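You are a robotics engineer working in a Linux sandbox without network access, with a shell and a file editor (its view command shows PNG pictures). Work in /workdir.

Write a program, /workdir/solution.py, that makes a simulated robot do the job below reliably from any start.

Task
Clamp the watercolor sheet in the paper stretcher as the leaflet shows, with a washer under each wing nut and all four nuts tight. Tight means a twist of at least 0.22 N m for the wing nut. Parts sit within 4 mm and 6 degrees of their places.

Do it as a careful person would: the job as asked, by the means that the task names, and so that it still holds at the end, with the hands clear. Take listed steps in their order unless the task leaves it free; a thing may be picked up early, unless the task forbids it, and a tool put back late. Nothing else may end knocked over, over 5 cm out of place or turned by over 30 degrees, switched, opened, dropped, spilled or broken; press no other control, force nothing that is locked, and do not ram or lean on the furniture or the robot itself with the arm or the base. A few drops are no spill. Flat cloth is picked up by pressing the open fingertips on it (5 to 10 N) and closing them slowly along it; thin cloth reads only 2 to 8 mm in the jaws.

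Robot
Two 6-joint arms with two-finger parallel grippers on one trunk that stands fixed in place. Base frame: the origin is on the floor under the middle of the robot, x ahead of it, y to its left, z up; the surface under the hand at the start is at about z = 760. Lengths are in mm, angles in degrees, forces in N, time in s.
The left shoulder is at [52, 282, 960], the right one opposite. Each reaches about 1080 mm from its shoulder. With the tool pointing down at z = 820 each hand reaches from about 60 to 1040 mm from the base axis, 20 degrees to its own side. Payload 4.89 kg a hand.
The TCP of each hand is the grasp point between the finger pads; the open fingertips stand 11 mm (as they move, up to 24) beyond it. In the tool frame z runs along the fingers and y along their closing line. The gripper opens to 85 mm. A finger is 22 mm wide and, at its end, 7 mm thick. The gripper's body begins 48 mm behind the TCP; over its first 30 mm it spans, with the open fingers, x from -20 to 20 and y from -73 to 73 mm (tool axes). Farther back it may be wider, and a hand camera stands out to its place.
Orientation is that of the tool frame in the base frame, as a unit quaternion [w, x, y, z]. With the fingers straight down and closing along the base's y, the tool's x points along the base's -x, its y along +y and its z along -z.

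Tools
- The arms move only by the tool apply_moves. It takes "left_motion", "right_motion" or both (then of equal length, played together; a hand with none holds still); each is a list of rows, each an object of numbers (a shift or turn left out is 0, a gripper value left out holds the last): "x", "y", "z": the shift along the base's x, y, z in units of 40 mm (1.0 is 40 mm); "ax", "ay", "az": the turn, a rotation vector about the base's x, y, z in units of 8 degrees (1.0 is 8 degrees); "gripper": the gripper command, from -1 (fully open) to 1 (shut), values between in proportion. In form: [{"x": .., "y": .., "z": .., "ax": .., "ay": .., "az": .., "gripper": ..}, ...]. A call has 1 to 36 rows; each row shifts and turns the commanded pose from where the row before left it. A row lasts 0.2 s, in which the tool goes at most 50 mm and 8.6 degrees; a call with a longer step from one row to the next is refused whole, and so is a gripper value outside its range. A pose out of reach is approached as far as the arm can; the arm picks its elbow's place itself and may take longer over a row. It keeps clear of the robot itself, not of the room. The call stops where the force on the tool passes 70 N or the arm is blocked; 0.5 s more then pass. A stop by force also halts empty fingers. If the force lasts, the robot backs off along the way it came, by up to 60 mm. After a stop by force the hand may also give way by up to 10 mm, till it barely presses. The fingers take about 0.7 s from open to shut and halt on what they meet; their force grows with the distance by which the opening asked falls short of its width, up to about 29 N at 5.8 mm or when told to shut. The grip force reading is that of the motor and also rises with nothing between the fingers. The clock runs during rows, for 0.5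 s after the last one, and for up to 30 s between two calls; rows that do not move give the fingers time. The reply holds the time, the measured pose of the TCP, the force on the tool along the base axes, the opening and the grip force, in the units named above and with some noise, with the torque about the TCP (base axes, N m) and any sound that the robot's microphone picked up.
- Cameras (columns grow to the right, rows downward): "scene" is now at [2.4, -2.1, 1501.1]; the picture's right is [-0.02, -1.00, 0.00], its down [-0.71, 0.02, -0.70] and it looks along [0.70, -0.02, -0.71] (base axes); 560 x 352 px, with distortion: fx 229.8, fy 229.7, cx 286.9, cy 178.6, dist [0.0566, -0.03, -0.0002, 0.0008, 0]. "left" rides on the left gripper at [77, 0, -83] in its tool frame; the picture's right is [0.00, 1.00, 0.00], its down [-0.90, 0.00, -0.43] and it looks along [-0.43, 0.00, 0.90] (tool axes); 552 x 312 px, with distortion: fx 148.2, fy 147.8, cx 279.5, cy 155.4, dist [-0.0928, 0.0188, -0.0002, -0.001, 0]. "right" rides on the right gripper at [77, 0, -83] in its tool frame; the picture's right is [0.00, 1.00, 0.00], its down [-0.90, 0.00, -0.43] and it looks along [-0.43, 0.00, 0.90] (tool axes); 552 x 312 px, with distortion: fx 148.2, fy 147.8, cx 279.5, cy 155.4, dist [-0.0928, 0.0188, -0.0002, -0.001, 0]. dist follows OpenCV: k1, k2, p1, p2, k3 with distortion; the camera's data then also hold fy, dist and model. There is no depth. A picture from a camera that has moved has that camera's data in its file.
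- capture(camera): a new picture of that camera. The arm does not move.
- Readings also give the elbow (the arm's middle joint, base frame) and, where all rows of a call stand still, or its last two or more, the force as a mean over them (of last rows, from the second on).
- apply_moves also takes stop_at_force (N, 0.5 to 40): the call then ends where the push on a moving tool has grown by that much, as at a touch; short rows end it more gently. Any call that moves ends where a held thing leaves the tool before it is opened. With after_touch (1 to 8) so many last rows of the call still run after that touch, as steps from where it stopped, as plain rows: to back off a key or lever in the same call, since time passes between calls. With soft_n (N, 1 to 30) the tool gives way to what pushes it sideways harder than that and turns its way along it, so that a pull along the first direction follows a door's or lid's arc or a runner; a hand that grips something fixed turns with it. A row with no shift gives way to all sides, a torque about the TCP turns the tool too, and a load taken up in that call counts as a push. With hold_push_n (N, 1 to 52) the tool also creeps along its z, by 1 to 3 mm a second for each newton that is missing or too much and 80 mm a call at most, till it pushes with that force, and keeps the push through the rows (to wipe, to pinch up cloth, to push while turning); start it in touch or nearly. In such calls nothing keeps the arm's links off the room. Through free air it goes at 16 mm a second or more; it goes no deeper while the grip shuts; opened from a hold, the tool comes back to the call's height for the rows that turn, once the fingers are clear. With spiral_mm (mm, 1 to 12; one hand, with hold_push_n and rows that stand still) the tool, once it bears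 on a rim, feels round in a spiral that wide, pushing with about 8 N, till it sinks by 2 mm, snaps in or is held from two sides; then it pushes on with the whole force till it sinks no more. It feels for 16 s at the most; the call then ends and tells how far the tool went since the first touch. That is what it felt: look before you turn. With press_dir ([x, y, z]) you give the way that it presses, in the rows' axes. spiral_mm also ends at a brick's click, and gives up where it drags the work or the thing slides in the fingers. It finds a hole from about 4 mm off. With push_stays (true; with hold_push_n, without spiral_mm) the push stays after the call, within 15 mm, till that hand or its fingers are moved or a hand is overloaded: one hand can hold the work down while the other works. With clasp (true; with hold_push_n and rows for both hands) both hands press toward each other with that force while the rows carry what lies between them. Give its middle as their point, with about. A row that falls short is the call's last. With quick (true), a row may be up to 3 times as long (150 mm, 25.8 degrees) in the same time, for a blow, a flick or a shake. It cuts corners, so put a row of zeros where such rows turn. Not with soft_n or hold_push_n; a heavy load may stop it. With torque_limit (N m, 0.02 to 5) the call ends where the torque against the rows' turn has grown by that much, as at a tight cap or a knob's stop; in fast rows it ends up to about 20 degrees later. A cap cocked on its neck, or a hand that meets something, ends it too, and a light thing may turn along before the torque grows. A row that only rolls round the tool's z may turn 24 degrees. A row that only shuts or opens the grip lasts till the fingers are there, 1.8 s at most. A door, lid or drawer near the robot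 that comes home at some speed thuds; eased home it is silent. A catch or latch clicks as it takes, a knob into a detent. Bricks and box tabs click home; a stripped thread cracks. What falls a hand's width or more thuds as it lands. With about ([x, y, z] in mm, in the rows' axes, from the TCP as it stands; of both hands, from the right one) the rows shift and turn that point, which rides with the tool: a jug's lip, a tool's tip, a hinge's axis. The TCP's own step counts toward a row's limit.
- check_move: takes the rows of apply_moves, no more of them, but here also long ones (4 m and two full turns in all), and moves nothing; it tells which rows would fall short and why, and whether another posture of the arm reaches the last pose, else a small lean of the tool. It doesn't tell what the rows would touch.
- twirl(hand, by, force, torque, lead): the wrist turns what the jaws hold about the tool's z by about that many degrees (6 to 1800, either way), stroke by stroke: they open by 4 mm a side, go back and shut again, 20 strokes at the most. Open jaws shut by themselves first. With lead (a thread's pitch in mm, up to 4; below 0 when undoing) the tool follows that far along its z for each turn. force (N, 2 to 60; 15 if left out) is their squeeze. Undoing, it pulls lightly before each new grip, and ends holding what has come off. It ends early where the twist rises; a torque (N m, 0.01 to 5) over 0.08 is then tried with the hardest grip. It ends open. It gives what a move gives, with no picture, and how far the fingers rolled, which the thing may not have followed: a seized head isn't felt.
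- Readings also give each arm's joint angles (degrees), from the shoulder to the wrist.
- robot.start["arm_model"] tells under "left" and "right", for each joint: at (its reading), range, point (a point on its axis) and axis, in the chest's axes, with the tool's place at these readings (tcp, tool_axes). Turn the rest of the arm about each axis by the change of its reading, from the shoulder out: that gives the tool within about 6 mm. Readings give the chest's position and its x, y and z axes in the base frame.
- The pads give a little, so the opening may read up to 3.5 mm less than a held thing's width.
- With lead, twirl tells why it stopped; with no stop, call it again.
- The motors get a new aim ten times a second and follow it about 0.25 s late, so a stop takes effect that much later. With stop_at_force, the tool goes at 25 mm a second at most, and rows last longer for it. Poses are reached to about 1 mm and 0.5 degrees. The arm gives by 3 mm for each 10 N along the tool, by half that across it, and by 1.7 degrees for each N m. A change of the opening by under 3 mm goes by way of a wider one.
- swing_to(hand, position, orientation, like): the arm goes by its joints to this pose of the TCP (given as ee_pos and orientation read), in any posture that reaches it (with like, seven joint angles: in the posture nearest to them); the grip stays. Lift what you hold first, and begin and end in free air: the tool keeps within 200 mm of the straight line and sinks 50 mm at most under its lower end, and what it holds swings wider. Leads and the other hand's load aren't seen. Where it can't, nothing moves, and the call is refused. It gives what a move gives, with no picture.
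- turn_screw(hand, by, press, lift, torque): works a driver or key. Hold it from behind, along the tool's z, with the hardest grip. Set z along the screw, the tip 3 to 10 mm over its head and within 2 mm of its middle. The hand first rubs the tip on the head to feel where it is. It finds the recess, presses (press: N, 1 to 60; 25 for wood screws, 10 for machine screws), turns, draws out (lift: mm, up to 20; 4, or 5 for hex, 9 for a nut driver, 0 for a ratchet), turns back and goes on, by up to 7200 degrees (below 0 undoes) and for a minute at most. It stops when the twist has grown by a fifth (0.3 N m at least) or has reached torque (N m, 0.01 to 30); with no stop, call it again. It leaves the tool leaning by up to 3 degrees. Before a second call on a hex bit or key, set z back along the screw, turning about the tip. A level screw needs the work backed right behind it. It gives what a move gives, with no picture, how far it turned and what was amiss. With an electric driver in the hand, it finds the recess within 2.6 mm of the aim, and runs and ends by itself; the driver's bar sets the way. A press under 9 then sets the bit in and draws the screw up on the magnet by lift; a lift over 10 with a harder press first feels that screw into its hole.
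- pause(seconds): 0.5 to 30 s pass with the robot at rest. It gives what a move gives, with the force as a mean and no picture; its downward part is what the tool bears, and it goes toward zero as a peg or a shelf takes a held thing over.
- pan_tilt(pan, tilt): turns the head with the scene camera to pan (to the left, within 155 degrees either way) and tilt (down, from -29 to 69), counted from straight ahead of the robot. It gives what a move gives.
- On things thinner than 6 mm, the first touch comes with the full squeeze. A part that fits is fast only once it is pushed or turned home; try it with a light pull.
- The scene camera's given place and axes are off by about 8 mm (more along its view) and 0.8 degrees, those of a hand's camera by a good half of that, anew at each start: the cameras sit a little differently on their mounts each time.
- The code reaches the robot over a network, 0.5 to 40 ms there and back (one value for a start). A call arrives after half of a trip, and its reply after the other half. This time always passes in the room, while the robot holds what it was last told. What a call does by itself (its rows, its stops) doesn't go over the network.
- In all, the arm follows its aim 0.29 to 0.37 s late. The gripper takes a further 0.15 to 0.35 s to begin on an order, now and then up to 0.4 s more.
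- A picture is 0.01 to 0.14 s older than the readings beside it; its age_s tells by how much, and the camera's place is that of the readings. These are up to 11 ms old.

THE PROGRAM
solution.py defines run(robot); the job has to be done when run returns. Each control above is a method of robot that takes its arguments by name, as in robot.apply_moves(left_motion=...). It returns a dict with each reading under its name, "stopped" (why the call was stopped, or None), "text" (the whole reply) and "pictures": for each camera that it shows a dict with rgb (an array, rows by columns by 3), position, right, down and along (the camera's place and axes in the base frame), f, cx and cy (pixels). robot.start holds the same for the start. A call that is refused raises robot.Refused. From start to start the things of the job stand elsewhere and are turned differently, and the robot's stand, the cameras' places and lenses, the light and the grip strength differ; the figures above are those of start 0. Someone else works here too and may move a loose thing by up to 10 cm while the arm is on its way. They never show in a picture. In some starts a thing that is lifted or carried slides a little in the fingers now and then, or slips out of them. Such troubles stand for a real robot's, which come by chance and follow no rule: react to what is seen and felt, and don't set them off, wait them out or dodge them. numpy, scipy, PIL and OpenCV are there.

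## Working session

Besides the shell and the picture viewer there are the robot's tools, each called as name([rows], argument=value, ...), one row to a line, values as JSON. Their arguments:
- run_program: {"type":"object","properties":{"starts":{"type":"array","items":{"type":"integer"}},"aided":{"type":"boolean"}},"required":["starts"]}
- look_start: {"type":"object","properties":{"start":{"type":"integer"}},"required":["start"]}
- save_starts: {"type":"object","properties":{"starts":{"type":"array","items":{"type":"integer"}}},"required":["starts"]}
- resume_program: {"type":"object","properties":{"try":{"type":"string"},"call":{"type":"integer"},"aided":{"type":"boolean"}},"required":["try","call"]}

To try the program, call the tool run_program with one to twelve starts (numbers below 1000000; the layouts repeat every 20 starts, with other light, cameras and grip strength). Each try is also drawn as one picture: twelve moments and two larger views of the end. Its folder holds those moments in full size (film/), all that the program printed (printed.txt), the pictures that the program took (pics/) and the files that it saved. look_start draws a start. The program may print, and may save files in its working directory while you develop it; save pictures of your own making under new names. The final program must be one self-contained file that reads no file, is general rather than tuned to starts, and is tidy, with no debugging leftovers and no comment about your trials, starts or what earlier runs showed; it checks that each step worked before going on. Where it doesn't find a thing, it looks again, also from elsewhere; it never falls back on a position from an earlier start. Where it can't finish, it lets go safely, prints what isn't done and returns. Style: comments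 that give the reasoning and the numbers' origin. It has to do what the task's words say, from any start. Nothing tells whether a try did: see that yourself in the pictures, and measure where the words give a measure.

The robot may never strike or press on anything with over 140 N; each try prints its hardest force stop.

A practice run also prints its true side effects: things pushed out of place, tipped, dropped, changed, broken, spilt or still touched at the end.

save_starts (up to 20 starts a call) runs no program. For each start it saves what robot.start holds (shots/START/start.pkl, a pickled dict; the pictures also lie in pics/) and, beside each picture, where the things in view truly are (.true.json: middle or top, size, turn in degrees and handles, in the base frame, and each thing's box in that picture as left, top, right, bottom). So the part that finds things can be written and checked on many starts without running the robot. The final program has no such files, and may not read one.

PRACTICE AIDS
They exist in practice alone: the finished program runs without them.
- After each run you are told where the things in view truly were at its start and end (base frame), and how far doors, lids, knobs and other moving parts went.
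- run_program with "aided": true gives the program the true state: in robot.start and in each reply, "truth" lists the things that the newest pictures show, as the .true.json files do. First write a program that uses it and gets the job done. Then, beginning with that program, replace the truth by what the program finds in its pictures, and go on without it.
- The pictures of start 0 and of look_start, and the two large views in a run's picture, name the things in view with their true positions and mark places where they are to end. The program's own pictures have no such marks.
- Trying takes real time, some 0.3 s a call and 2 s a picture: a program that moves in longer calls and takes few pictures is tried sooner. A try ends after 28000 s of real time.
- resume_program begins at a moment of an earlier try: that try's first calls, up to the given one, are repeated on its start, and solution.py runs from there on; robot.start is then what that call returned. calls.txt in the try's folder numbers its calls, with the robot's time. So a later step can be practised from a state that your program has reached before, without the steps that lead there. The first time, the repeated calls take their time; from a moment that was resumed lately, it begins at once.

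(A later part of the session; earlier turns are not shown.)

```bash
cd /workdir && ls && cat build.sh && wc -l src/*.py && cat src/a_geometry.py src/b_vision.py
```

```text
base.py
build.sh
cal1.py
calf.py
cam.py
data.py
dev.py
fixL0.npy
fixR0.npy
hooks.py
lay.py
lg.sh
m1.py
pics
runs
sh.py
shots
solution.py
src
src_old1
start0
t1.py
t10.py
t11.py
t12.py
t13.py
t14.py
t15.py
t16.py
t17.py
t18.py
t19.py
t2.py
t3.py
t4.py
t5.py
t6.py
t7.py
t8.py
t9.py
tr.py
v
x1.py
#!/bin/bash
cd /workdir
if [ "$1" = final ]; then cat src/[a-z]_*.py | grep -v '#D$' > solution.py; else cat src/[a-z]_*.py hooks.py $@ > solution.py; fi
python3 -c "import ast;ast.parse(open('/workdir/solution.py').read())" && wc -l solution.py
  150 src/a_geometry.py
  302 src/b_vision.py
  137 src/c_finding.py
  179 src/d_motion.py
  609 src/e_job.py
 1377 total
import itertools

import cv2
import numpy as np
from scipy.optimize import least_squares
from scipy.spatial.transform import Rotation

# ------------------------------------------------------------------------------------------
# Geometry.  Millimetres and degrees throughout; part sizes are measured from close pictures.
# ------------------------------------------------------------------------------------------
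UP = np.array([0.0, 0.0, 1.0])
TABLE_Z = 760.0                 # given with the robot; the camera calibration refines it
CAMERA_IN_TOOL = np.array([77.0, 0.0, -83.0])
FULL_OPENING = 85.0

BASE_SIZE = (236.0, 170.0, 20.0)             # its edges are eased by 1.75 mm
STUD_X, STUD_Y, STUD_TOP = 92.0, 61.0, 47.0     # in the base's frame, from its underside
SHEET_SIZE = (210.0, 148.0, 0.8)
BAR_WIDTH, BAR_HEIGHT = 26.0, 14.0              # the laps are 26 mm long and half as high
WASHER_RADIUS, WASHER_HEIGHT = 10.0, 5.0
HUB_HEIGHT, NUT_HEIGHT = 10.5, 20.0
BOARD_HEIGHT = 8.0                              # the grey boards that the parts come on


def vec(x=0.0, y=0.0, z=0.0):
    return np.array([x, y, z], float)


def unit(v):
    return v / np.linalg.norm(v, axis=-1, keepdims=True)


def turn(rotvec):
    return Rotation.from_rotvec(rotvec, degrees=True).as_matrix()


def rotvec(matrix):
    return Rotation.from_matrix(matrix).as_rotvec(degrees=True)


def wrap(angle, period=360.0):
    return (angle + period / 2) % period - period / 2


def heading(v):
    return float(np.degrees(np.arctan2(v[1], v[0])))


def toward(yaw):
    return vec(np.cos(np.radians(yaw)), np.sin(np.radians(yaw)))


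def lean(v):
    """Angle between a direction and straight up."""
    return float(np.degrees(np.arccos(np.clip(v[2], -1, 1))))


class Pose:
    """A place p and axes R (columns); a * b chains two poses, a(x) maps points."""

    def __init__(self, p=(0, 0, 0), R=np.eye(3)):
        self.p, self.R = np.array(p, float), np.array(R, float)

    def __call__(self, points):
        return np.asarray(points, float) @ self.R.T + self.p

    def __mul__(self, other):
        return Pose(self(other.p), self.R @ other.R)

    def inverse(self):
        return Pose(-self.R.T @ self.p, self.R.T)

    def moved(self, shift, spin=(0, 0, 0)):
        """Shifted, and turned about its own place; both along the outer frame's axes."""
        return Pose(self.p + shift, turn(spin) @ self.R)

    @property
    def yaw(self):
        return heading(self.R[:, 0])


def flat(p, yaw=0.0):
    return Pose(p, turn(UP * yaw))


def facing(pose, yaw):
    """The same pose of a part that is alike end for end, with its x within 90 degrees of yaw."""
    return pose if abs(wrap(pose.yaw - yaw)) <= 90 else pose * flat((0, 0, 0), 180)


def apart(a, b):
    """The distance between two points as seen from above."""
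    return float(np.hypot(*(a - b)[:2]))


def downward(yaw=0.0, tilt=0.0):
    """Tool axes with the fingers down.  The camera looks along yaw; tilt swings them back."""
    return turn(UP * yaw) @ turn((0, tilt, 0)) @ np.diag([-1.0, 1.0, -1.0])


def fingertip(opening):
    """How far the tips stand beyond the TCP: they swing on 57 mm links, from 11 to 24 mm."""
    return 24.2 - 57.0 + np.sqrt(57.0 ** 2 - (opening / 2 - 6.0) ** 2)


def box(xs, ys, zs):
    return np.array(list(itertools.product(xs, ys, zs)), float)


def disc(radius, z, centre=(0.0, 0.0), corners=24):
    a = np.linspace(0, 2 * np.pi, corners, endpoint=False)
    return np.c_[centre[0] + radius * np.cos(a), centre[1] + radius * np.sin(a), np.full(corners, z)]


class Shape:
    """A part as convex solids (corner lists), the rims of its holes, and a test for its colour."""

    def __init__(self, name, colour, solids, holes=(), spacing=4.0):
        self.name, self.colour, self.solids, self.holes = name, colour, solids, holes
        self.spacing = spacing
        self.corners = np.concatenate(solids)


def bar_shape(name, hole_x, lap_zs):
    half, sides = BAR_WIDTH / 2, (-BAR_WIDTH / 2, BAR_WIDTH / 2)
    solids = [box((half - hole_x, hole_x - half), sides, (-7, 7)),
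              box((-hole_x - half, hole_x + half), sides, lap_zs)]
    shape = Shape(name, "mahogany", solids, [disc(3.5, lap_zs[1], (s * hole_x, 0), 12) for s in (1, -1)], 3.0)
    shape.hole_x, shape.lap_zs = hole_x, lap_zs
    return shape


def wing(side):
    profile = [(5.5, 3), (11, 4.5), (16, 10), (17, 14), (15.5, 18.5), (13, 20), (9.5, 19.5), (7, 15), (5.5, 10)]
    return np.array([(side * r, y, z) for r, z in profile for y in (-1.8, 1.8)])


STUDS = np.array([(STUD_X, STUD_Y), (-STUD_X, -STUD_Y), (STUD_X, -STUD_Y), (-STUD_X, STUD_Y)])

# Frames: x along the length (the wings), z up; the origin is under the middle, for bars in it.
BASE = Shape("stretcher", "pine", [np.r_[box((-118, 118), (-85, 85), (1.75, BASE_SIZE[2] - 1.75)),
                                         box((-116.25, 116.25), (-83.25, 83.25), (0, BASE_SIZE[2]))]])
SHEET = Shape("sheet", "white", [box((-105, 105), (-74, 74), (0, SHEET_SIZE[2]))],
              [disc(4.5, SHEET_SIZE[2], s, 12) for s in STUDS])
SHORT_BAR = bar_shape("short bar", STUD_Y, (-7, 0))
LONG_BAR = bar_shape("long bar", STUD_X, (0, 7))
WASHER = Shape("washer", "nylon", [np.r_[disc(WASHER_RADIUS, 0), disc(WASHER_RADIUS, WASHER_HEIGHT)]], (), 1.5)
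NUT = Shape("wing nut", "brass", [np.r_[disc(7.0, 0), disc(6.3, HUB_HEIGHT)], wing(1), wing(-1)], (), 1.2)


# ------------------------------------------------------------------------------------------
# Pictures
# ------------------------------------------------------------------------------------------
def ramp(x, low, high):
    return np.clip((x - low) / (high - low), 0.0, 1.0)


def sample(image, uv, how=cv2.INTER_LINEAR):
    uv = np.asarray(uv, np.float32)
    return cv2.remap(image, uv[..., 0], uv[..., 1], how)


def peak_offset(before, at, after):
    """Where a parabola through three samples peaks, from the middle one."""
    return np.clip((before - after) / np.minimum(2 * (before - 2 * at + after), -1e-9), -0.5, 0.5)


class View:
    """One picture with its camera; `tool` and `opening` tell where the own fingers hide things."""

    def __init__(self, picture, mount=np.zeros(6), cast=None, tool=None, opening=FULL_OPENING):
        self.rgb = np.asarray(picture["rgb"], np.float32)
        u, _, vt = np.linalg.svd(np.array([picture[k] for k in ("right", "down", "along")], float).T)
        self.given = Pose(picture["position"], u @ vt)
        self.focal = np.array([picture["f"], picture.get("fy", picture["f"])])
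        self.middle = np.array([picture["cx"], picture["cy"]])
        self.dist = np.array(picture.get("dist", np.zeros(5)), float)
        self.tool, self.opening = tool, opening
        self.cast = self.own_cast() if cast is None else cast
        self.set_mount(mount)

    def set_mount(self, mount):
        """Corrects the given camera pose by a shift and a turn in the camera's own axes."""
        self.camera = self.given * Pose(mount[:3], turn(mount[3:6]))
        self.cache = {}

    def own_cast(self):
        """The median log colour ratios: most of the room is near grey, so this is the cast."""
        part = self.rgb[:self.rgb.shape[0] * 2 // 3] + 3
        return np.median(np.log(part[..., :2] / part[..., 1:]).reshape(-1, 2), axis=0)

    def distort(self, x, y):
        k1, k2, p1, p2, k3 = self.dist
        r2 = x * x + y * y
        gain = 1 + r2 * (k1 + r2 * (k2 + r2 * k3))
        return (x * gain + 2 * p1 * x * y + p2 * (r2 + 2 * x * x),
                y * gain + p1 * (r2 + 2 * y * y) + 2 * p2 * x * y)

    def project(self, points):
        q = (np.asarray(points, float) - self.camera.p) @ self.camera.R
        # The lens polynomial folds back far outside the picture, so such points are pushed away.
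        off_axis = np.hypot(q[..., 0], q[..., 1])
        limit = 2.4 if self.dist[1] >= 0 else 1.6
        depth = np.maximum(q[..., 2], off_axis / limit + 1e-6)
        uv = np.stack(self.distort(q[..., 0] / depth, q[..., 1] / depth), -1) * self.focal
        return self.middle + uv * np.where(depth > q[..., 2], 3.0, 1.0)[..., None]

    def plan(self, image, area, z, step=1.0, how=cv2.INTER_LINEAR):
        """The image as seen from above on the level z; rows run along x, columns along y."""
        x, y = np.meshgrid(np.arange(area[0], area[1], step), np.arange(area[2], area[3], step), indexing="ij")
        return sample(image, self.project(np.stack([x, y, np.full_like(x, z)], -1)), how)

    def paint(self, solids, pose, grow=0):
        """The mask of convex solids; their edges are cut up because the lens bends them."""
        mask = np.zeros(self.rgb.shape[:2], np.uint8)
        for solid in solids:
            ring = pose(solid)[self.hull(pose(solid))]
            dense = np.linspace(ring, np.roll(ring, -1, 0), 8, endpoint=False).swapaxes(0, 1)
            cv2.fillPoly(mask, [np.int32(self.project(dense.reshape(-1, 3)) * 8)], 1, shift=3)
        return cv2.dilate(mask, np.ones((2 * grow + 1,) * 2, np.uint8))

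    def gnomonic(self, points, toward):
        """Central projection on a plane that faces `toward`; straight lines stay straight."""
        axis = unit(toward - self.camera.p)
        across = unit(np.cross(self.camera.R[:, 1], axis))
        d = points - self.camera.p
        return 1000 * np.c_[d @ across, d @ np.cross(axis, across)] / np.maximum(d @ axis, 1.0)[:, None]

    def hull(self, points):
        xy = self.gnomonic(points, points.mean(0)).astype(np.float32)
        return cv2.convexHull(xy, returnPoints=False).ravel()

    @property
    def clear(self):
        """1 where the picture shows the room, 0 at its border and on the own gripper."""
        if "clear" not in self.cache:
            mask = np.zeros(self.rgb.shape[:2], np.uint8)
            mask[2:-2, 20:-20] = 1
            if self.tool is not None:
                tip, gap = fingertip(self.opening), self.opening / 2
                solids = [box((-20, 20), (-75, 75), (-75, tip - 62))]
                for s in (1, -1):
                    solids.append(box((-11, 11), (s * gap, s * (gap + 8)), (tip - 40, tip)))
                    solids.append(np.r_[box((-11, 11), (s * gap, s * (gap + 9)), (tip - 8,)),
                                        box((-18, 18), (s * gap, s * (gap + 22)), (tip - 42,)),
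                                        box((-20, 20), (0, s * 72), (-70,))])
                mask[self.paint(solids, self.tool, 2) > 0] = 0
            self.cache["clear"] = mask
        return self.cache["clear"]

    def colour(self, name):
        """How much each pixel looks like a material, 0 to 1, from log ratios less the cast.

        As (red/green, green/blue) the cloth reads (0, 0), the grey boards (-0.06, -0.12), the
        base (0.06, 0.12), the bars (0.25, 0.1), red print (0.7, -0.2) and brass (0.2, 0.8).
        """
        if name not in self.cache:
            rgb = cv2.GaussianBlur(self.rgb, (0, 0), 0.6) + 3
            red = np.log(rgb[..., 0] / rgb[..., 1]) - self.cast[0]
            yellow = np.log(rgb[..., 1] / rgb[..., 2]) - self.cast[1]
            light = np.log(rgb[..., 1] / np.median(rgb[:rgb.shape[0] * 2 // 3, :, 1]))
            if name == "pine":
                like = ramp(red + yellow, 0.03, 0.16) * ramp(red, 0.22, 0.14) * ramp(yellow, 0.45, 0.3)
            elif name == "mahogany":
                like = (ramp(red, 0.06, 0.17) * ramp(red - yellow, -0.12, -0.02) * ramp(red - yellow, 0.5, 0.35)
                        * ramp(yellow, -0.16, -0.08))
            elif name == "stack":       # the stretcher with whatever is on it
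                like = np.max([self.colour(part) for part in ("pine", "mahogany", "white")], 0)
            elif name == "brass":
                like = ramp(yellow + 0.25 * np.clip(-light, -0.5, 0.6), 0.3, 0.6) * ramp(red, 0.5, 0.35)
            elif name == "nylon":       # small and white: lighter than what lies around it
                nearby = cv2.medianBlur(self.rgb[..., 1].astype(np.uint8), 41) + 3.0
                like = ramp(np.log(rgb[..., 1] / nearby), 0.05, 0.4) * ramp(red + yellow, 0.22, 0.12)
            else:
                like = ramp(light, -0.1, 1.0) * ramp(red + yellow, 0.12, 0.04)
            self.cache[name] = like.astype(np.float32)
        return self.cache[name]


def calibrate(views, area, table_z, free_height):
    """Finds how a hand camera really sits, from the cloth's print seen in several poses.

    The right mount makes all views agree on the table's plane.  Returns the mount, the table's
    height, and the median disagreement that is left (mm).
    """
    guess, half = np.r_[np.zeros(6), table_z], 10
    for reach in (26, 4, 3):        # the given mount can put the print 25 mm off
        for view in views:
            view.set_mount(guess)
        plans = [v.plan(v.rgb.mean(2), area, guess[6], 1.0, cv2.INTER_CUBIC) for v in views]
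        margin = np.ones((2 * (half + min(reach, 12)) + 1,) * 2, np.uint8)
        usable = [cv2.erode(v.plan(v.clear, area, guess[6], 1.0, cv2.INTER_NEAREST), margin, borderValue=0)
                  for v in views]
        padded = [cv2.copyMakeBorder(p, *[reach] * 4, cv2.BORDER_REPLICATE) for p in plans]
        pairs = []
        for i, j in itertools.combinations(range(len(views)), 2):
            corners = cv2.goodFeaturesToTrack(plans[i], 100, 0.01, 10, mask=usable[i] & usable[j], blockSize=9)
            found = []
            for c, r in ([] if corners is None else corners[:, 0].astype(int)):
                match = cv2.matchTemplate(
                    padded[j][r - half:r + half + 2 * reach + 1, c - half:c + half + 2 * reach + 1],
                    plans[i][r - half:r + half + 1, c - half:c + half + 1], cv2.TM_CCOEFF_NORMED)
                a, b = np.unravel_index(match.argmax(), match.shape)
                if match[a, b] > 0.85 and 0 < a < 2 * reach and 0 < b < 2 * reach:
                    spot = vec(area[0] + r, area[2] + c, guess[6])
                    found.append((spot, spot + vec(a - reach + peak_offset(*match[a - 1:a + 2, b]),
                                                   b - reach + peak_offset(*match[a, b - 1:b + 2]))))
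            if found:
                pairs.append([(views[k].given, views[k].camera.inverse()(spots))
                              for k, spots in zip((i, j), np.swapaxes(found, 0, 1))])
        if sum(len(pair[0][1]) for pair in pairs) < 40:
            return np.zeros(6), table_z, np.inf

        def landing(x, given, rays):
            camera = given * Pose(x[:3], turn(x[3:6]))
            rays = rays @ camera.R.T
            return camera.p[:2] + rays[:, :2] * (x[6] - camera.p[2]) / rays[:, 2:]

        def misfit(x):
            gaps = [(landing(x, *a) - landing(x, *b)).ravel() for a, b in pairs]
            return np.concatenate(gaps + [np.full(20, (x[6] - table_z) * (0.02 if free_height else 3.0))])

        result = least_squares(misfit, guess, loss="cauchy", f_scale=0.4 if reach < 10 else 1.0)
        guess = result.x
    return guess[:6], guess[6], float(np.median(np.abs(result.fun)))


# ------------------------------------------------------------------------------------------
# Fitting a part's outline to pictures
# ------------------------------------------------------------------------------------------
ON_LEVEL = (50, 50, 0, 0, 0, 30)        # how freely a fit may shift (mm) and turn (degrees)
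ANY_WAY = (50, 50, 50, 30, 30, 30)


def outline(shape, pose, view):
    """Points of the part on its visible outline, and the picture's direction out of the part."""
    solids = [pose(s) for s in shape.solids]
    middle = pose(shape.corners).mean(0)
    flats = [view.gnomonic(s, middle).astype(np.float32) for s in solids]
    hulls = [cv2.convexHull(f, returnPoints=False).ravel() for f in flats]
    rings = [(k, solids[k][h], 1) for k, h in enumerate(hulls)]
    rings += [(None, pose(rim)[view.hull(pose(rim))], -1) for rim in shape.holes if pose.R[2, 2] > 0]
    points, ahead, signs, on_hole = [], [], [], []
    for k, ring, sign in rings:
        edges = np.roll(ring, -1, 0) - ring
        lengths = np.linalg.norm(edges, axis=1)
        ends = np.cumsum(lengths)
        along = np.arange(0.5 * shape.spacing, ends[-1], shape.spacing if sign > 0 else 1.5)
        n = np.searchsorted(ends, along)
        spots = ring[n] + edges[n] * (1 - (ends[n] - along) / lengths[n])[:, None]
        xy = view.gnomonic(spots, middle)
        outward = view.gnomonic(spots + 0.1 * unit(edges[n]), middle) - xy
        outward = unit(np.c_[outward[:, 1], -outward[:, 0]] + 1e-12)
        keep = np.ones(len(spots), bool)
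        if k is not None:       # where another of its solids lies right outside, there is no outline
            probes = xy + outward * 700 / np.linalg.norm(middle - view.camera.p)
            for other, (f, h) in enumerate(zip(flats, hulls)):
                if other != k:
                    keep &= [cv2.pointPolygonTest(f[h], (float(x), float(y)), False) < 0 for x, y in probes]
        points.append(spots[keep])
        ahead.append(spots[keep] + 0.1 * unit(edges[n])[keep])
        signs.append(np.full(keep.sum(), sign))
    points, ahead, signs = map(np.concatenate, (points, ahead, signs))
    tangent = unit(view.project(ahead) - view.project(points) + 1e-12)
    return points, np.c_[tangent[:, 1], -tangent[:, 0]] * signs[:, None], signs < 0


def find_edges(shape, pose, view, reach, clear):
    """Looks up to `reach` pixels across the outline for the part's edge.

    An edge is where the colour changes most while the part's own colour ends.  Returns the
    points, their directions, where the edge was found, how plain it is there (0 to 1), and
    which points are on holes.
    """
    points, normals, on_hole = outline(shape, pose, view)
    uv = view.project(points)
    steps = np.arange(-reach - 2.5, reach + 2.6, 0.5)
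    seen = sample(clear, uv[:, None] + normals[:, None] * vec(-2, 0, 2)[:, None], cv2.INTER_NEAREST).all(1)
    if seen.sum() < 4:
        return points[:0], normals[:0], uv[:0], np.zeros(0), on_hole[:0]
    points, normals, uv, on_hole = points[seen], normals[seen], uv[seen], on_hole[seen]
    lines = uv[:, None] + normals[:, None] * steps[:, None]
    sideways = 0.8 * np.c_[normals[:, 1], -normals[:, 0]][:, None]
    rgb = sum(sample(view.rgb, lines + s * sideways, cv2.INTER_CUBIC) for s in (-1, 0, 1)) / 3
    like = sample(view.colour(shape.colour), lines)
    if shape.colour == "mahogany":      # a bar's hole shows its own dark wall, so it goes by brightness
        light = rgb.mean(2)
        like[on_hole] = (light / (light.max(1, keepdims=True) + 1))[on_hole]
    n = len(steps)
    ending = sum(like[:, 5 - k:n - 5 - k] - like[:, 5 + k:n - 5 + k] for k in (2, 3, 4, 5)) / 4
    change = np.linalg.norm(rgb[:, 6:n - 4] - rgb[:, 4:n - 6], axis=2)
    inner = steps[5:-5]
    score = np.maximum(ending, 0) * change * np.exp(-0.5 * (inner / (reach + 0.5)) ** 2)
    score *= sample(clear, lines[:, 5:-5], cv2.INTER_NEAREST)
    rows, best = np.arange(len(uv)), np.clip(score.argmax(1), 1, len(inner) - 2)
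    plain = ramp(ending[rows, best], 0.08, 0.35) * ramp(change[rows, best], 1.5, 6.0)
    for _ in range(2):                  # climb to the steepest point, which blur does not shift
        near = np.stack([change[rows, best + k] for k in (-1, 0, 1)])
        best = np.clip(best + near.argmax(0) - 1, 1, len(inner) - 2)
    offset = inner[best] + 0.5 * peak_offset(*(change[rows, best + k] for k in (-1, 0, 1)))
    return points, normals, uv + normals * offset[:, None], plain, on_hole


def fit(shape, start, views, freedom=ANY_WAY, reaches=(6, 4, 2, 1.5), axes=np.eye(3), hidden=()):
    """Moves a part's pose until its outline lies on the edges in the pictures.

    `freedom` is the expected size of the shifts along and the turns about `axes` (0: none);
    `hidden` lists (shape, pose) of things in front.  The returned pose carries `quality`, the
    share of its visible outline that lies on an edge, and `holes`, the same for its holes alone.
    """
    freedom = np.array(freedom, float)
    masks = []
    for view in views:
        mask = view.clear.copy()
        for other, where in hidden:
            mask[view.paint(other.solids, where, 2) > 0] = 0
        masks.append(mask)

    def posed(x):
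        return start.moved(axes @ (x[:3] * freedom[:3]), axes @ (x[3:] * freedom[3:]))

    def gaps(x, found):
        pose = posed(x)
        return np.concatenate([((v.project(pose(local)) - at) * normals).sum(1) for v, local, normals, at in found])

    x = np.zeros(6)
    for reach in reaches:
        pose, found, plain, on_hole = posed(x), [], [], []
        for view, mask in zip(views, masks):
            points, normals, at, clarity, holes = find_edges(shape, pose, view, reach, mask)
            found.append((view, pose.inverse()(points), normals, at))
            plain.append(clarity)
            on_hole.append(holes)
        plain, on_hole = np.concatenate(plain), np.concatenate(on_hole)
        gap = gaps(x, found)
        if len(gap) == 0:
            break
        slope = np.stack([(gaps(x + 1e-3 * e, found) - gap) / 1e-3 for e in np.eye(6)], 1)
        step = np.zeros(6)
        for scale in np.geomspace(reach, max(0.3, reach / 4), 6):
            # Neighbouring points err together, hence an error of a whole pixel for each of them.
            weight = plain / (1 + ((gap + slope @ step) / scale) ** 2)
            step = -np.linalg.solve(slope.T @ (weight[:, None] * slope) + np.eye(6), slope.T @ (weight * gap) + x)
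        x = x + step
    pose = posed(x)
    gap = gaps(x, found)
    agrees = plain * ramp(np.abs(gap), 1.0, 0.5)
    pose.quality = float(agrees.mean()) if len(gap) >= 12 else 0.0
    pose.holes = float(agrees[on_hole].mean()) if on_hole.any() else 0.0
    return pose
```

```bash
cd /workdir && cat src/c_finding.py
```

```text
# ------------------------------------------------------------------------------------------
# Finding the parts
# ------------------------------------------------------------------------------------------
def around(p, reach):
    """A square area (x from, x to, y from, y to) about a point."""
    return p[0] - reach, p[0] + reach, p[1] - reach, p[1] + reach


def evidence(views, colour, area, z, step):
    """Plans of where a colour is, as the mean of the views that see each spot, and of what is seen."""
    seen = sum(v.plan(v.clear.astype(np.float32), area, z, step) for v in views)
    like = sum(v.plan(v.colour(colour) * v.clear, area, z, step) for v in views)
    return like / np.maximum(seen, 1.0), np.minimum(seen, 1.0)


def patches(views, colour, area, z, length, width, count):
    """The places where a rectangle has the colour and its surroundings do not, best first."""
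    step = float(np.clip(width / 8, 1.0, 4.0))
    like, seen = evidence(views, colour, area, z, step)
    rim = np.clip(width / 2, 6.0, 20.0)
    half = int((np.hypot(length, width) / 2 + rim) / step)
    x, y = np.mgrid[-half:half + 1, -half:half + 1] * step

    def mean_over(region, if_unseen):
        """Hidden spots count for little, and against the part."""
        kernel = np.float32(region / region.sum())
        total, share = (cv2.filter2D(p, -1, kernel, borderType=cv2.BORDER_CONSTANT) for p in (like, seen))
        return (total + 0.2 * (1 - share) * if_unseen) / (share + 0.2 * (1 - share))

    yaws = np.arange(0.0, 180.0, 4.0 if length > 1.2 * width else 180.0)
    scores = []
    for c, s in zip(np.cos(np.radians(yaws)), np.sin(np.radians(yaws))):
        outside = np.maximum(np.abs(x * c + y * s) - length / 2, np.abs(y * c - x * s) - width / 2)
        scores.append(mean_over(outside < 0, 0.0) - mean_over((outside >= 0) & (outside < rim), 0.7))
    best, best_yaw = np.max(scores, 0), yaws[np.argmax(scores, 0)]
    found = []
    while len(found) < count and best.max() > 0.15:
        r, c = np.unravel_index(best.argmax(), best.shape)
        pose = flat((area[0] + r * step, area[2] + c * step, z), best_yaw[r, c])
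        pose.contrast = float(best[r, c])
        found.append(pose)
        x, y = np.indices(best.shape) * step
        local = pose.inverse()(np.stack([x + area[0], y + area[2], np.full_like(x, z)], -1))
        best[(np.abs(local[..., 0]) < length * 0.75 + 4) & (np.abs(local[..., 1]) < width * 0.8 + 4)] = 0
    return found


def best_of(poses, least):
    """The best fit, or None where even that has less than this quality."""
    return max((p for p in poses if p.quality >= least), key=lambda p: p.quality, default=None)


def find_slab(shape, views, area, z, freedom=ON_LEVEL, least=0.4):
    """The sheet or the stretcher, its underside at about z."""
    length, width, height = shape.corners.max(0) - shape.corners.min(0)
    starts = [p for p in patches(views, shape.colour, area, z + height, length, width, 1) if p.contrast > 0.25]
    return best_of([fit(shape, p.moved(-UP * height), views, freedom, (8, 6, 4, 2, 1.5)) for p in starts], least)


def find_sheet(views, area, z):
    """The leaflet is white too, but only the sheet has the four holes."""
    starts = patches(views, SHEET.colour, area, z, *SHEET_SIZE[:2], 3)
    poses = [fit(SHEET, p, views, (50, 50, 20, 5, 5, 30), (8, 6, 4, 2, 1.5)) for p in starts]
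    return best_of([p for p in poses if p.holes > 0.4 and contrast(SHEET, p, views) > 0.15], 0.5)


def find_washers(views, area, z):
    """The washers that lie with their underside at z, best first."""
    starts = patches(views, WASHER.colour, area, z + WASHER_HEIGHT, 17.0, 17.0, 6)
    poses = [fit(WASHER, p.moved(-UP * WASHER_HEIGHT), views, (10, 10, 0, 0, 0, 0), (3, 2, 1.5)) for p in starts]
    return sorted((p for p in poses if p.quality > 0.5 and contrast(WASHER, p, views) > 0.35), key=lambda p: -p.quality)


def fit_bar(shape, start, views):
    """A bar may lean on an edge; seen from above its roll has several near fits, so all are tried."""
    return best_of([fit(shape, start * Pose(R=turn((roll, 0, 0))), views, reaches=(6, 4, 3, 2, 1.5))
                    for roll in (0, -16, 16, -30, 30)], 0.0)


def find_bars(views, area, table_z):
    """All bars in the area as (shape, pose), best first."""
    found = []
    for shape in (SHORT_BAR, LONG_BAR):
        for start in patches(views, "mahogany", area, table_z + 22, np.ptp(shape.corners[:, 0]), BAR_WIDTH, 8):
            if start.contrast > 0.25:
                pose = fit(shape, start.moved(-UP * 5), views)
                if pose.quality > 0.25 and pose.holes > 0.15 and table_z < pose.p[2] < table_z + 65:
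                    found.append((pose.quality + pose.holes + start.contrast, shape, pose))
    bars = []
    for _, shape, pose in sorted(found, key=lambda f: -f[0]):
        # A short bar also fits on part of a long one, and the other way round, but less well.
        offsets = [other.inverse()(pose.p) for _, other in bars]
        if not any(abs(d[0]) < 80 and abs(d[1]) < 14 for d in offsets):
            bars.append((shape, pose))
    return bars


def brass_spots(views, area, table_z):
    """Where nuts may be, best first: yellow print is thinner and paler than a nut's hub."""
    return [p for p in patches(views, "brass", area, table_z + 11, 13.0, 13.0, 8) if p.contrast > 0.2]


def contrast(shape, pose, views):
    """How much more the part's colour shows inside its outline than just outside."""
    values = []
    for view in views:
        inner = view.paint(shape.solids, pose)
        ring = cv2.dilate(inner, np.ones((7, 7), np.uint8)) - inner
        inner, ring = (inner & view.clear) > 0, (ring & view.clear) > 0
        if inner.any() and ring.any():
            values.append(view.colour(shape.colour)[inner].mean() - view.colour(shape.colour)[ring].mean())
    return float(np.mean(values)) if values else 0.0


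def find_nut(views, near, table_z, reach=25.0):
    """The full pose of the nut nearest to a point, whether it stands, leans or lies."""
    area, peaks = around(near, reach), []
    for z in table_z + np.arange(6.0, 44.0, 3.0):      # the views agree only at its true height
        like = np.min([evidence([v], "brass", area, z, 1.0)[0] for v in views], 0)
        like = cv2.GaussianBlur(like, (0, 0), 4.0)
        r, c = np.unravel_index(like.argmax(), like.shape)
        peaks.append((like[r, c], vec(area[0] + r, area[2] + c, z)))
    strength, middle = max(peaks, key=lambda peak: peak[0])
    if strength < 0.25:
        return None
    standing = [flat(middle, yaw) * Pose(-UP * 7) for yaw in range(0, 180, 12)]
    lying = [flat(middle, yaw) * Pose(R=turn((90, 0, 0))) * flat(-UP * 7, roll)
             for yaw in range(0, 360, 20) for roll in (-16, 16)]
    poses = []
    for starts, count in ((standing, 3), (lying, 4)):
        for start in sorted(starts, key=lambda p: -contrast(NUT, p, views))[:count]:
            pose = fit(NUT, start, views, (10, 10, 10, 20, 20, 20), (4, 3, 3, 2, 2, 1.5))
            pose.quality = (pose.quality + contrast(NUT, pose, views)) / 2
            poses.append(pose)
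    return best_of(poses, 0.4)
```

```bash
cd /workdir && cat src/d_motion.py hooks.py dev.py lg.sh sh.py tr.py
```

```text
# ------------------------------------------------------------------------------------------
# Moving
# ------------------------------------------------------------------------------------------
STEP, SPIN = 45.0, 8.0          # per row, a little under the robot's 50 mm and 8.6 degrees
TRAVEL_Z = TABLE_Z + 108.0      # TCP height at which the tips and a held part clear a fitted nut
MAX_ROWS = 36


class Unfinished(Exception):
    """A step cannot be done."""


class Setback(Exception):
    """A try at a step has failed; it has to begin again with a new look."""


def row(shift=(0, 0, 0), spin=(0, 0, 0)):
    """One row of apply_moves, whose units are 40 mm and 8 degrees."""
    values = np.r_[np.divide(shift, 40.0), np.divide(spin, 8.0)]
    return dict(zip(("x", "y", "z", "ax", "ay", "az"), map(float, values)))


def grip_row(opening):
    return {"gripper": float(1 - 2 * np.clip(opening / FULL_OPENING, 0, 1))}


def roll_rows(angle, step=22.5):
    """Rows that turn an upright tool about the vertical; such rows may be 24 degrees long."""
    count = max(1, int(np.ceil(abs(angle) / step)))
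    return [row(spin=UP * angle / count) for _ in range(count)]


def tool_yaw(pose):
    """The heading from the hand's camera to its fingers."""
    return heading(-pose.R[:, 0])


def rows_between(start, goal, step=STEP, count=1):
    shift, spin = goal.p - start.p, rotvec(goal.R @ start.R.T)
    count = max(count, int(np.ceil(max(np.linalg.norm(shift) / step, np.linalg.norm(spin) / SPIN))))
    return [row(shift / count, spin / count) for _ in range(count)]


def eye(place, yaw=0.0, tilt=0.0):
    """The tool pose that puts the hand's camera at a place; at tilt 25 it looks straight down."""
    R = downward(yaw, tilt)
    return Pose(place - R @ CAMERA_IN_TOOL, R)


class Rig:
    """The robot and its latest readings."""

    def __init__(self, robot):
        self.robot, self.state = robot, robot.start
        self.left, self.right = Hand(self, "left", 1), Hand(self, "right", -1)

    def call(self, control, **arguments):
        """Returns why the call was stopped, or None."""
        try:
            self.state = getattr(self.robot, control)(**arguments)
        except self.robot.Refused as refusal:
            raise Setback(f"{control} was refused: {refusal}")
        return self.state["stopped"]

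    def move_both(self, left, right):
        """Both hands go straight to their goals through free air."""
        count = max(len(rows_between(self.left.pose, left)), len(rows_between(self.right.pose, right)))
        self.call("apply_moves", left_motion=rows_between(self.left.pose, left, count=count),
                  right_motion=rows_between(self.right.pose, right, count=count))


class Hand:
    """One arm.  Every move starts from the measured pose, so errors do not add up."""

    def __init__(self, rig, name, side):
        self.rig, self.name, self.side = rig, name, side
        self.shoulder = vec(52, 282 * side, 960)
        self.mount, self.cast = np.zeros(6), None
        self.load = None

    def reading(self, what):
        return np.array(self.rig.state[f"{self.name}_{what}"], float)

    @property
    def pose(self):
        return Pose(self.reading("ee_pos"), Rotation.from_quat(np.roll(self.reading("orientation"), -1)).as_matrix())

    @property
    def opening(self):
        return float(self.reading("grip_width"))

    def bearing(self, place):
        """The tool's yaw at a place with the wrist in the middle of its 350 degrees."""
        return heading(place - self.shoulder)

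    def wound(self, pose):
        """The tool's yaw, counted so that it does not jump within the wrist's range."""
        return self.bearing(pose.p) + wrap(tool_yaw(pose) - self.bearing(pose.p))

    def look(self):
        picture = self.rig.robot.capture(camera=self.name)["pictures"][self.name]
        return View(picture, self.mount, self.cast, self.pose, self.opening)

    def play(self, rows, **options):
        for first in range(0, len(rows), MAX_ROWS):
            motion = {f"{self.name}_motion": rows[first:first + MAX_ROWS]}
            stopped = self.rig.call("apply_moves", **motion, **options)
            if stopped:
                return stopped
        return None

    def move(self, *goals, step=STEP, opening=None, **options):
        poses = [self.pose, *goals]
        rows = [r for a, b in zip(poses, poses[1:]) for r in rows_between(a, b, step)]
        if opening is not None:
            rows[0].update(grip_row(opening))
        return self.play(rows, **options)

    def shift(self, by, **options):
        return self.move(self.pose.moved(by), **options)

    def grip(self, opening):
        self.play([grip_row(opening)])

    def lift(self):
        """The upward force on the tool as a mean over a second, which leaves 0.3 N of noise."""
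        self.play([row()] * 6)
        return self.reading("force")[2]

    def go(self, *goals, **options):
        """A move through free air, which has to arrive with whatever is held."""
        stopped = self.move(*goals, **options)
        if stopped:
            raise Setback(f"the {self.name} hand was stopped: {stopped}")
        if np.linalg.norm(self.pose.p - goals[-1].p) > 25:
            raise Setback(f"the {self.name} hand cannot reach {goals[-1].p.round()}")
        if self.load and not self.holding:
            raise Setback(f"the {self.load.shape.name} has slipped out of the fingers")

    @property
    def holding(self):
        return self.load is not None and self.opening > 0.6 * self.load.width

    def travel(self, goal, opening=None):
        """Up, across and down, so that nothing on the table is in the way."""
        if self.pose.p[2] < TRAVEL_Z - 3:
            self.go(self.pose.moved(UP * (TRAVEL_Z - self.pose.p[2])))
        here, over = self.pose, goal.moved(UP * max(0.0, TRAVEL_Z - goal.p[2]))
        first, last = self.wound(here), self.wound(goal)
        parts = int(abs(last - first) // 140) + 1       # the short way round might pass the wrist's stop
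        way = [Pose(here.p + (over.p - here.p) * k / parts, downward(first + (last - first) * k / parts))
               for k in range(1, parts)]
        self.go(*way, over, *[goal] * int(goal.p[2] < TRAVEL_Z), opening=opening)

    def settle(self, goal, point=(0, 0, 0)):
        """Corrects the few millimetres by which a long move ends off, for a point that rides with the tool.

        The arm reaches poses in steps of about 1 mm and 0.6 degrees; less than half a step is left alone.
        """
        for _ in range(5):
            here = self.pose
            spin = rotvec(goal.R @ here.R.T)
            spin *= np.abs(spin) > 0.35
            shift = goal(point) - here.moved(0, spin)(point)
            shift *= np.abs(shift) > (0.6, 0.6, 1.0)
            if not (spin.any() or shift.any()):
                return
            count = max(3, len(rows_between(here, here.moved(shift, spin), 10)))
            stopped = self.play([row(shift / count, spin / count) for _ in range(count)])
            if stopped:
                raise Setback(f"the {self.name} hand was stopped: {stopped}")
        if np.linalg.norm(shift) > 3 or np.linalg.norm(spin) > 4:
            raise Setback(f"the {self.name} hand cannot reach {goal.p.round()}")

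    def look_from(self, place, yaw=0.0, tilt=0.0, opening=None):
        self.travel(eye(place, yaw, tilt), opening)
        return self.look()


# ---- development hooks
import pickle, time, traceback, builtins
np.set_printoptions(precision=2, suppress=True, linewidth=200)
_call, _look, _run = Rig.call, Hand.look, run
_n = [0]; _log = open("log.txt", "w"); say = builtins.print
def print(*a):
    say(*a, file=_log, flush=True)
    if a and isinstance(a[0], str) and a[0].startswith(("Done", "Not done", "SETBACK")): say("#%d" % _n[0], " ".join(map(str, a))[:110])
def _logcall(self, control, **a):
    r = _call(self, control, **a); _n[0] += 1
    for h in (self.left, self.right):
        if h.name + "_motion" in a or a.get("hand") == h.name or control == "pause":
            o = {k: v for k, v in a.items() if "motion" not in k}
            print("#%d t%.0f %s n%d" % (_n[0], self.state["time_s"], h.name[0], len(a.get(h.name + "_motion", []))), h.pose.p, "yaw %.1f lean %.1f" % (tool_yaw(h.pose), lean(-h.pose.R[:, 2])), "F", h.reading("force"), "T", h.reading("ft_torque"), "w", h.opening, o or "", (r or "")[:100], self.state.get("sound") or "")
    return r
def _loglook(self):
    v = _look(self); _n[0] += 1
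    print("#%d look %s" % (_n[0], self.name))
    pickle.dump(dict(rgb=v.rgb.astype("u1"), given=(v.given.p, v.given.R), focal=v.focal, middle=v.middle, dist=v.dist, tool=(v.tool.p, v.tool.R), opening=v.opening, mount=self.mount, cast=self.cast, hand=self.name), open("v%04d.pkl" % _n[0], "wb"))
    return v
Rig.call, Hand.look = _logcall, _loglook
def run(robot):
    try: _run(robot)
    except Exception: print(traceback.format_exc()); say(traceback.format_exc()[-300:])
import sys,glob,os,pickle,json,time
exec(open('/workdir/src/a_geometry.py').read()); exec(open('/workdir/src/b_vision.py').read())
if os.path.exists('/workdir/src/c_finding.py'): exec(open('/workdir/src/c_finding.py').read())
from sh import sheet
np.set_printoptions(precision=2,suppress=True,linewidth=160)
def loadrun(d,redo=False):
    D=pickle.load(open(d+'/data.pkl','rb'))
    V={n:View(p,tool=Pose(*pose)) for n,c,p,pose in D['tags']}
    for n,c,p,pose in D['tags']: V[n].hand=c
    T=D['truth']; get=lambda n:[t for t in T if t['name']==n]
    P=np.array(get('watercolor sheet')[0]['centre']); x=P[0]-36; yb=P[1]-590
    if redo or not os.path.exists(d+'/fix2.npy'):
        t=time.time()
        fr,z,e=calibrate([V['R%d'%i] for i in range(5)],(x-170,x+130,yb-360,yb+200),760,True); print(fr,z,e)
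        fl,z,e=calibrate([V['L%d'%i] for i in range(1,5)],(x-170,x+130,P[1]-220,P[1]+330),760,True); print(fl,z,e,time.time()-t)
        np.save(d+'/fix2.npy',np.array([fl,fr]))
    fl,fr=np.load(d+'/fix2.npy')
    cast={'right':np.median([V['R%d'%i].cast for i in range(5)],0),'left':np.median([V['L%d'%i].cast for i in range(1,5)],0)}
    for v in V.values(): v.cast=cast[v.hand]; v.set_mount(fl if v.hand=='left' else fr)
    return V,get,D,x,yb
def draw(v,items,k=3,crop=None,gain=1.4,pad=15,size=None):
    im=np.clip(cv2.resize(v.rgb,None,fx=k,fy=k,interpolation=cv2.INTER_CUBIC)*gain,0,255).astype('u1'); al=[]
    for s,p in items:
        pts,n,_=outline(s,p,v); uv=v.project(pts); al.append(uv)
        for a in uv:
            if abs(a).max()<2000: cv2.circle(im,(int((a[0]+.5)*k),int((a[1]+.5)*k)),1,(0,255,0),-1)
    if size:
        c=(np.median(np.concatenate(al),0)*k).astype(int); im=cv2.copyMakeBorder(im,size,size,size,size,0); c=np.clip(c,0,[552*k,312*k])
        return im[c[1]+size-size//2:c[1]+size+size//2,c[0]+size-size//2:c[0]+size+size//2]
    if crop: im=im[crop[1]*k:crop[3]*k,crop[0]*k:crop[2]*k]
    return im
def lv(d,n):
    D=pickle.load(open('%s/v%04d.pkl'%(glob.glob('/workdir/runs/'+d+'*')[0],n),'rb')); p,R=D['given']
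    v=View(dict(rgb=D['rgb'],position=p,right=R[:,0],down=R[:,1],along=R[:,2],f=D['focal'][0],fy=D['focal'][1],cx=D['middle'][0],cy=D['middle'][1],dist=D['dist']),D['mount'],D['cast'],Pose(*D['tool']),D['opening']); v.hand=D['hand']; return v
#!/bin/bash
# lg.sh run from to [width]
awk -v a=$2 -v b=$3 '/^#[0-9]/{n=substr($1,2)+0} n>=a&&n<=b' runs/$1*/log.txt | sed -E 's/np.float64//g; s/array//g; s/([0-9]\.[0-9]{2})[0-9]+/\1/g; s/ +/ /g; s/\[ /[/g; s/ \]/]/g; s/stopped in row ([0-9]+) \([a-z]+ hand\): the/STOP\1/; s/force on the tool changed by as much as was asked.*/touch/; s/.stop_at_force.: /saf/' | cut -c1-${4:-170}
import sys,pickle,numpy as np,cv2
from PIL import Image
def load(f):
    if f.endswith('.pkl'): return pickle.load(open(f,'rb'))['pic']['rgb']
    return np.array(Image.open(f).convert('RGB'))
def sheet(files,crop=None,k=3,cols=2,out='/workdir/v/a.png',gain=1):
    ims=[]
    for f in files:
        a=load(f) if isinstance(f,str) else f
        if crop: a=a[crop[1]:crop[3],crop[0]:crop[2]]
        a=cv2.resize(a,None,fx=k,fy=k,interpolation=cv2.INTER_CUBIC)
        if gain!=1: a=np.clip(a*float(gain),0,255).astype(np.uint8)
        ims.append(a)
    h=max(a.shape[0] for a in ims); w=max(a.shape[1] for a in ims)
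    rows=(len(ims)+cols-1)//cols
    W=np.zeros((rows*h,cols*w,3),np.uint8)
    for i,a in enumerate(ims): W[(i//cols)*h:(i//cols)*h+a.shape[0],(i%cols)*w:(i%cols)*w+a.shape[1]]=a
    Image.fromarray(W).save(out)
import json,pickle
def truth(s):
    th={}
    for c in ['scene','left','right']:
        for t in json.load(open(f'/workdir/shots/{s}/pics/000_{c}.true.json'))['things']:
            th[(t['name'],tuple(t.get('centre',t.get('top',[]))))]=t
    return list(th.values())
```

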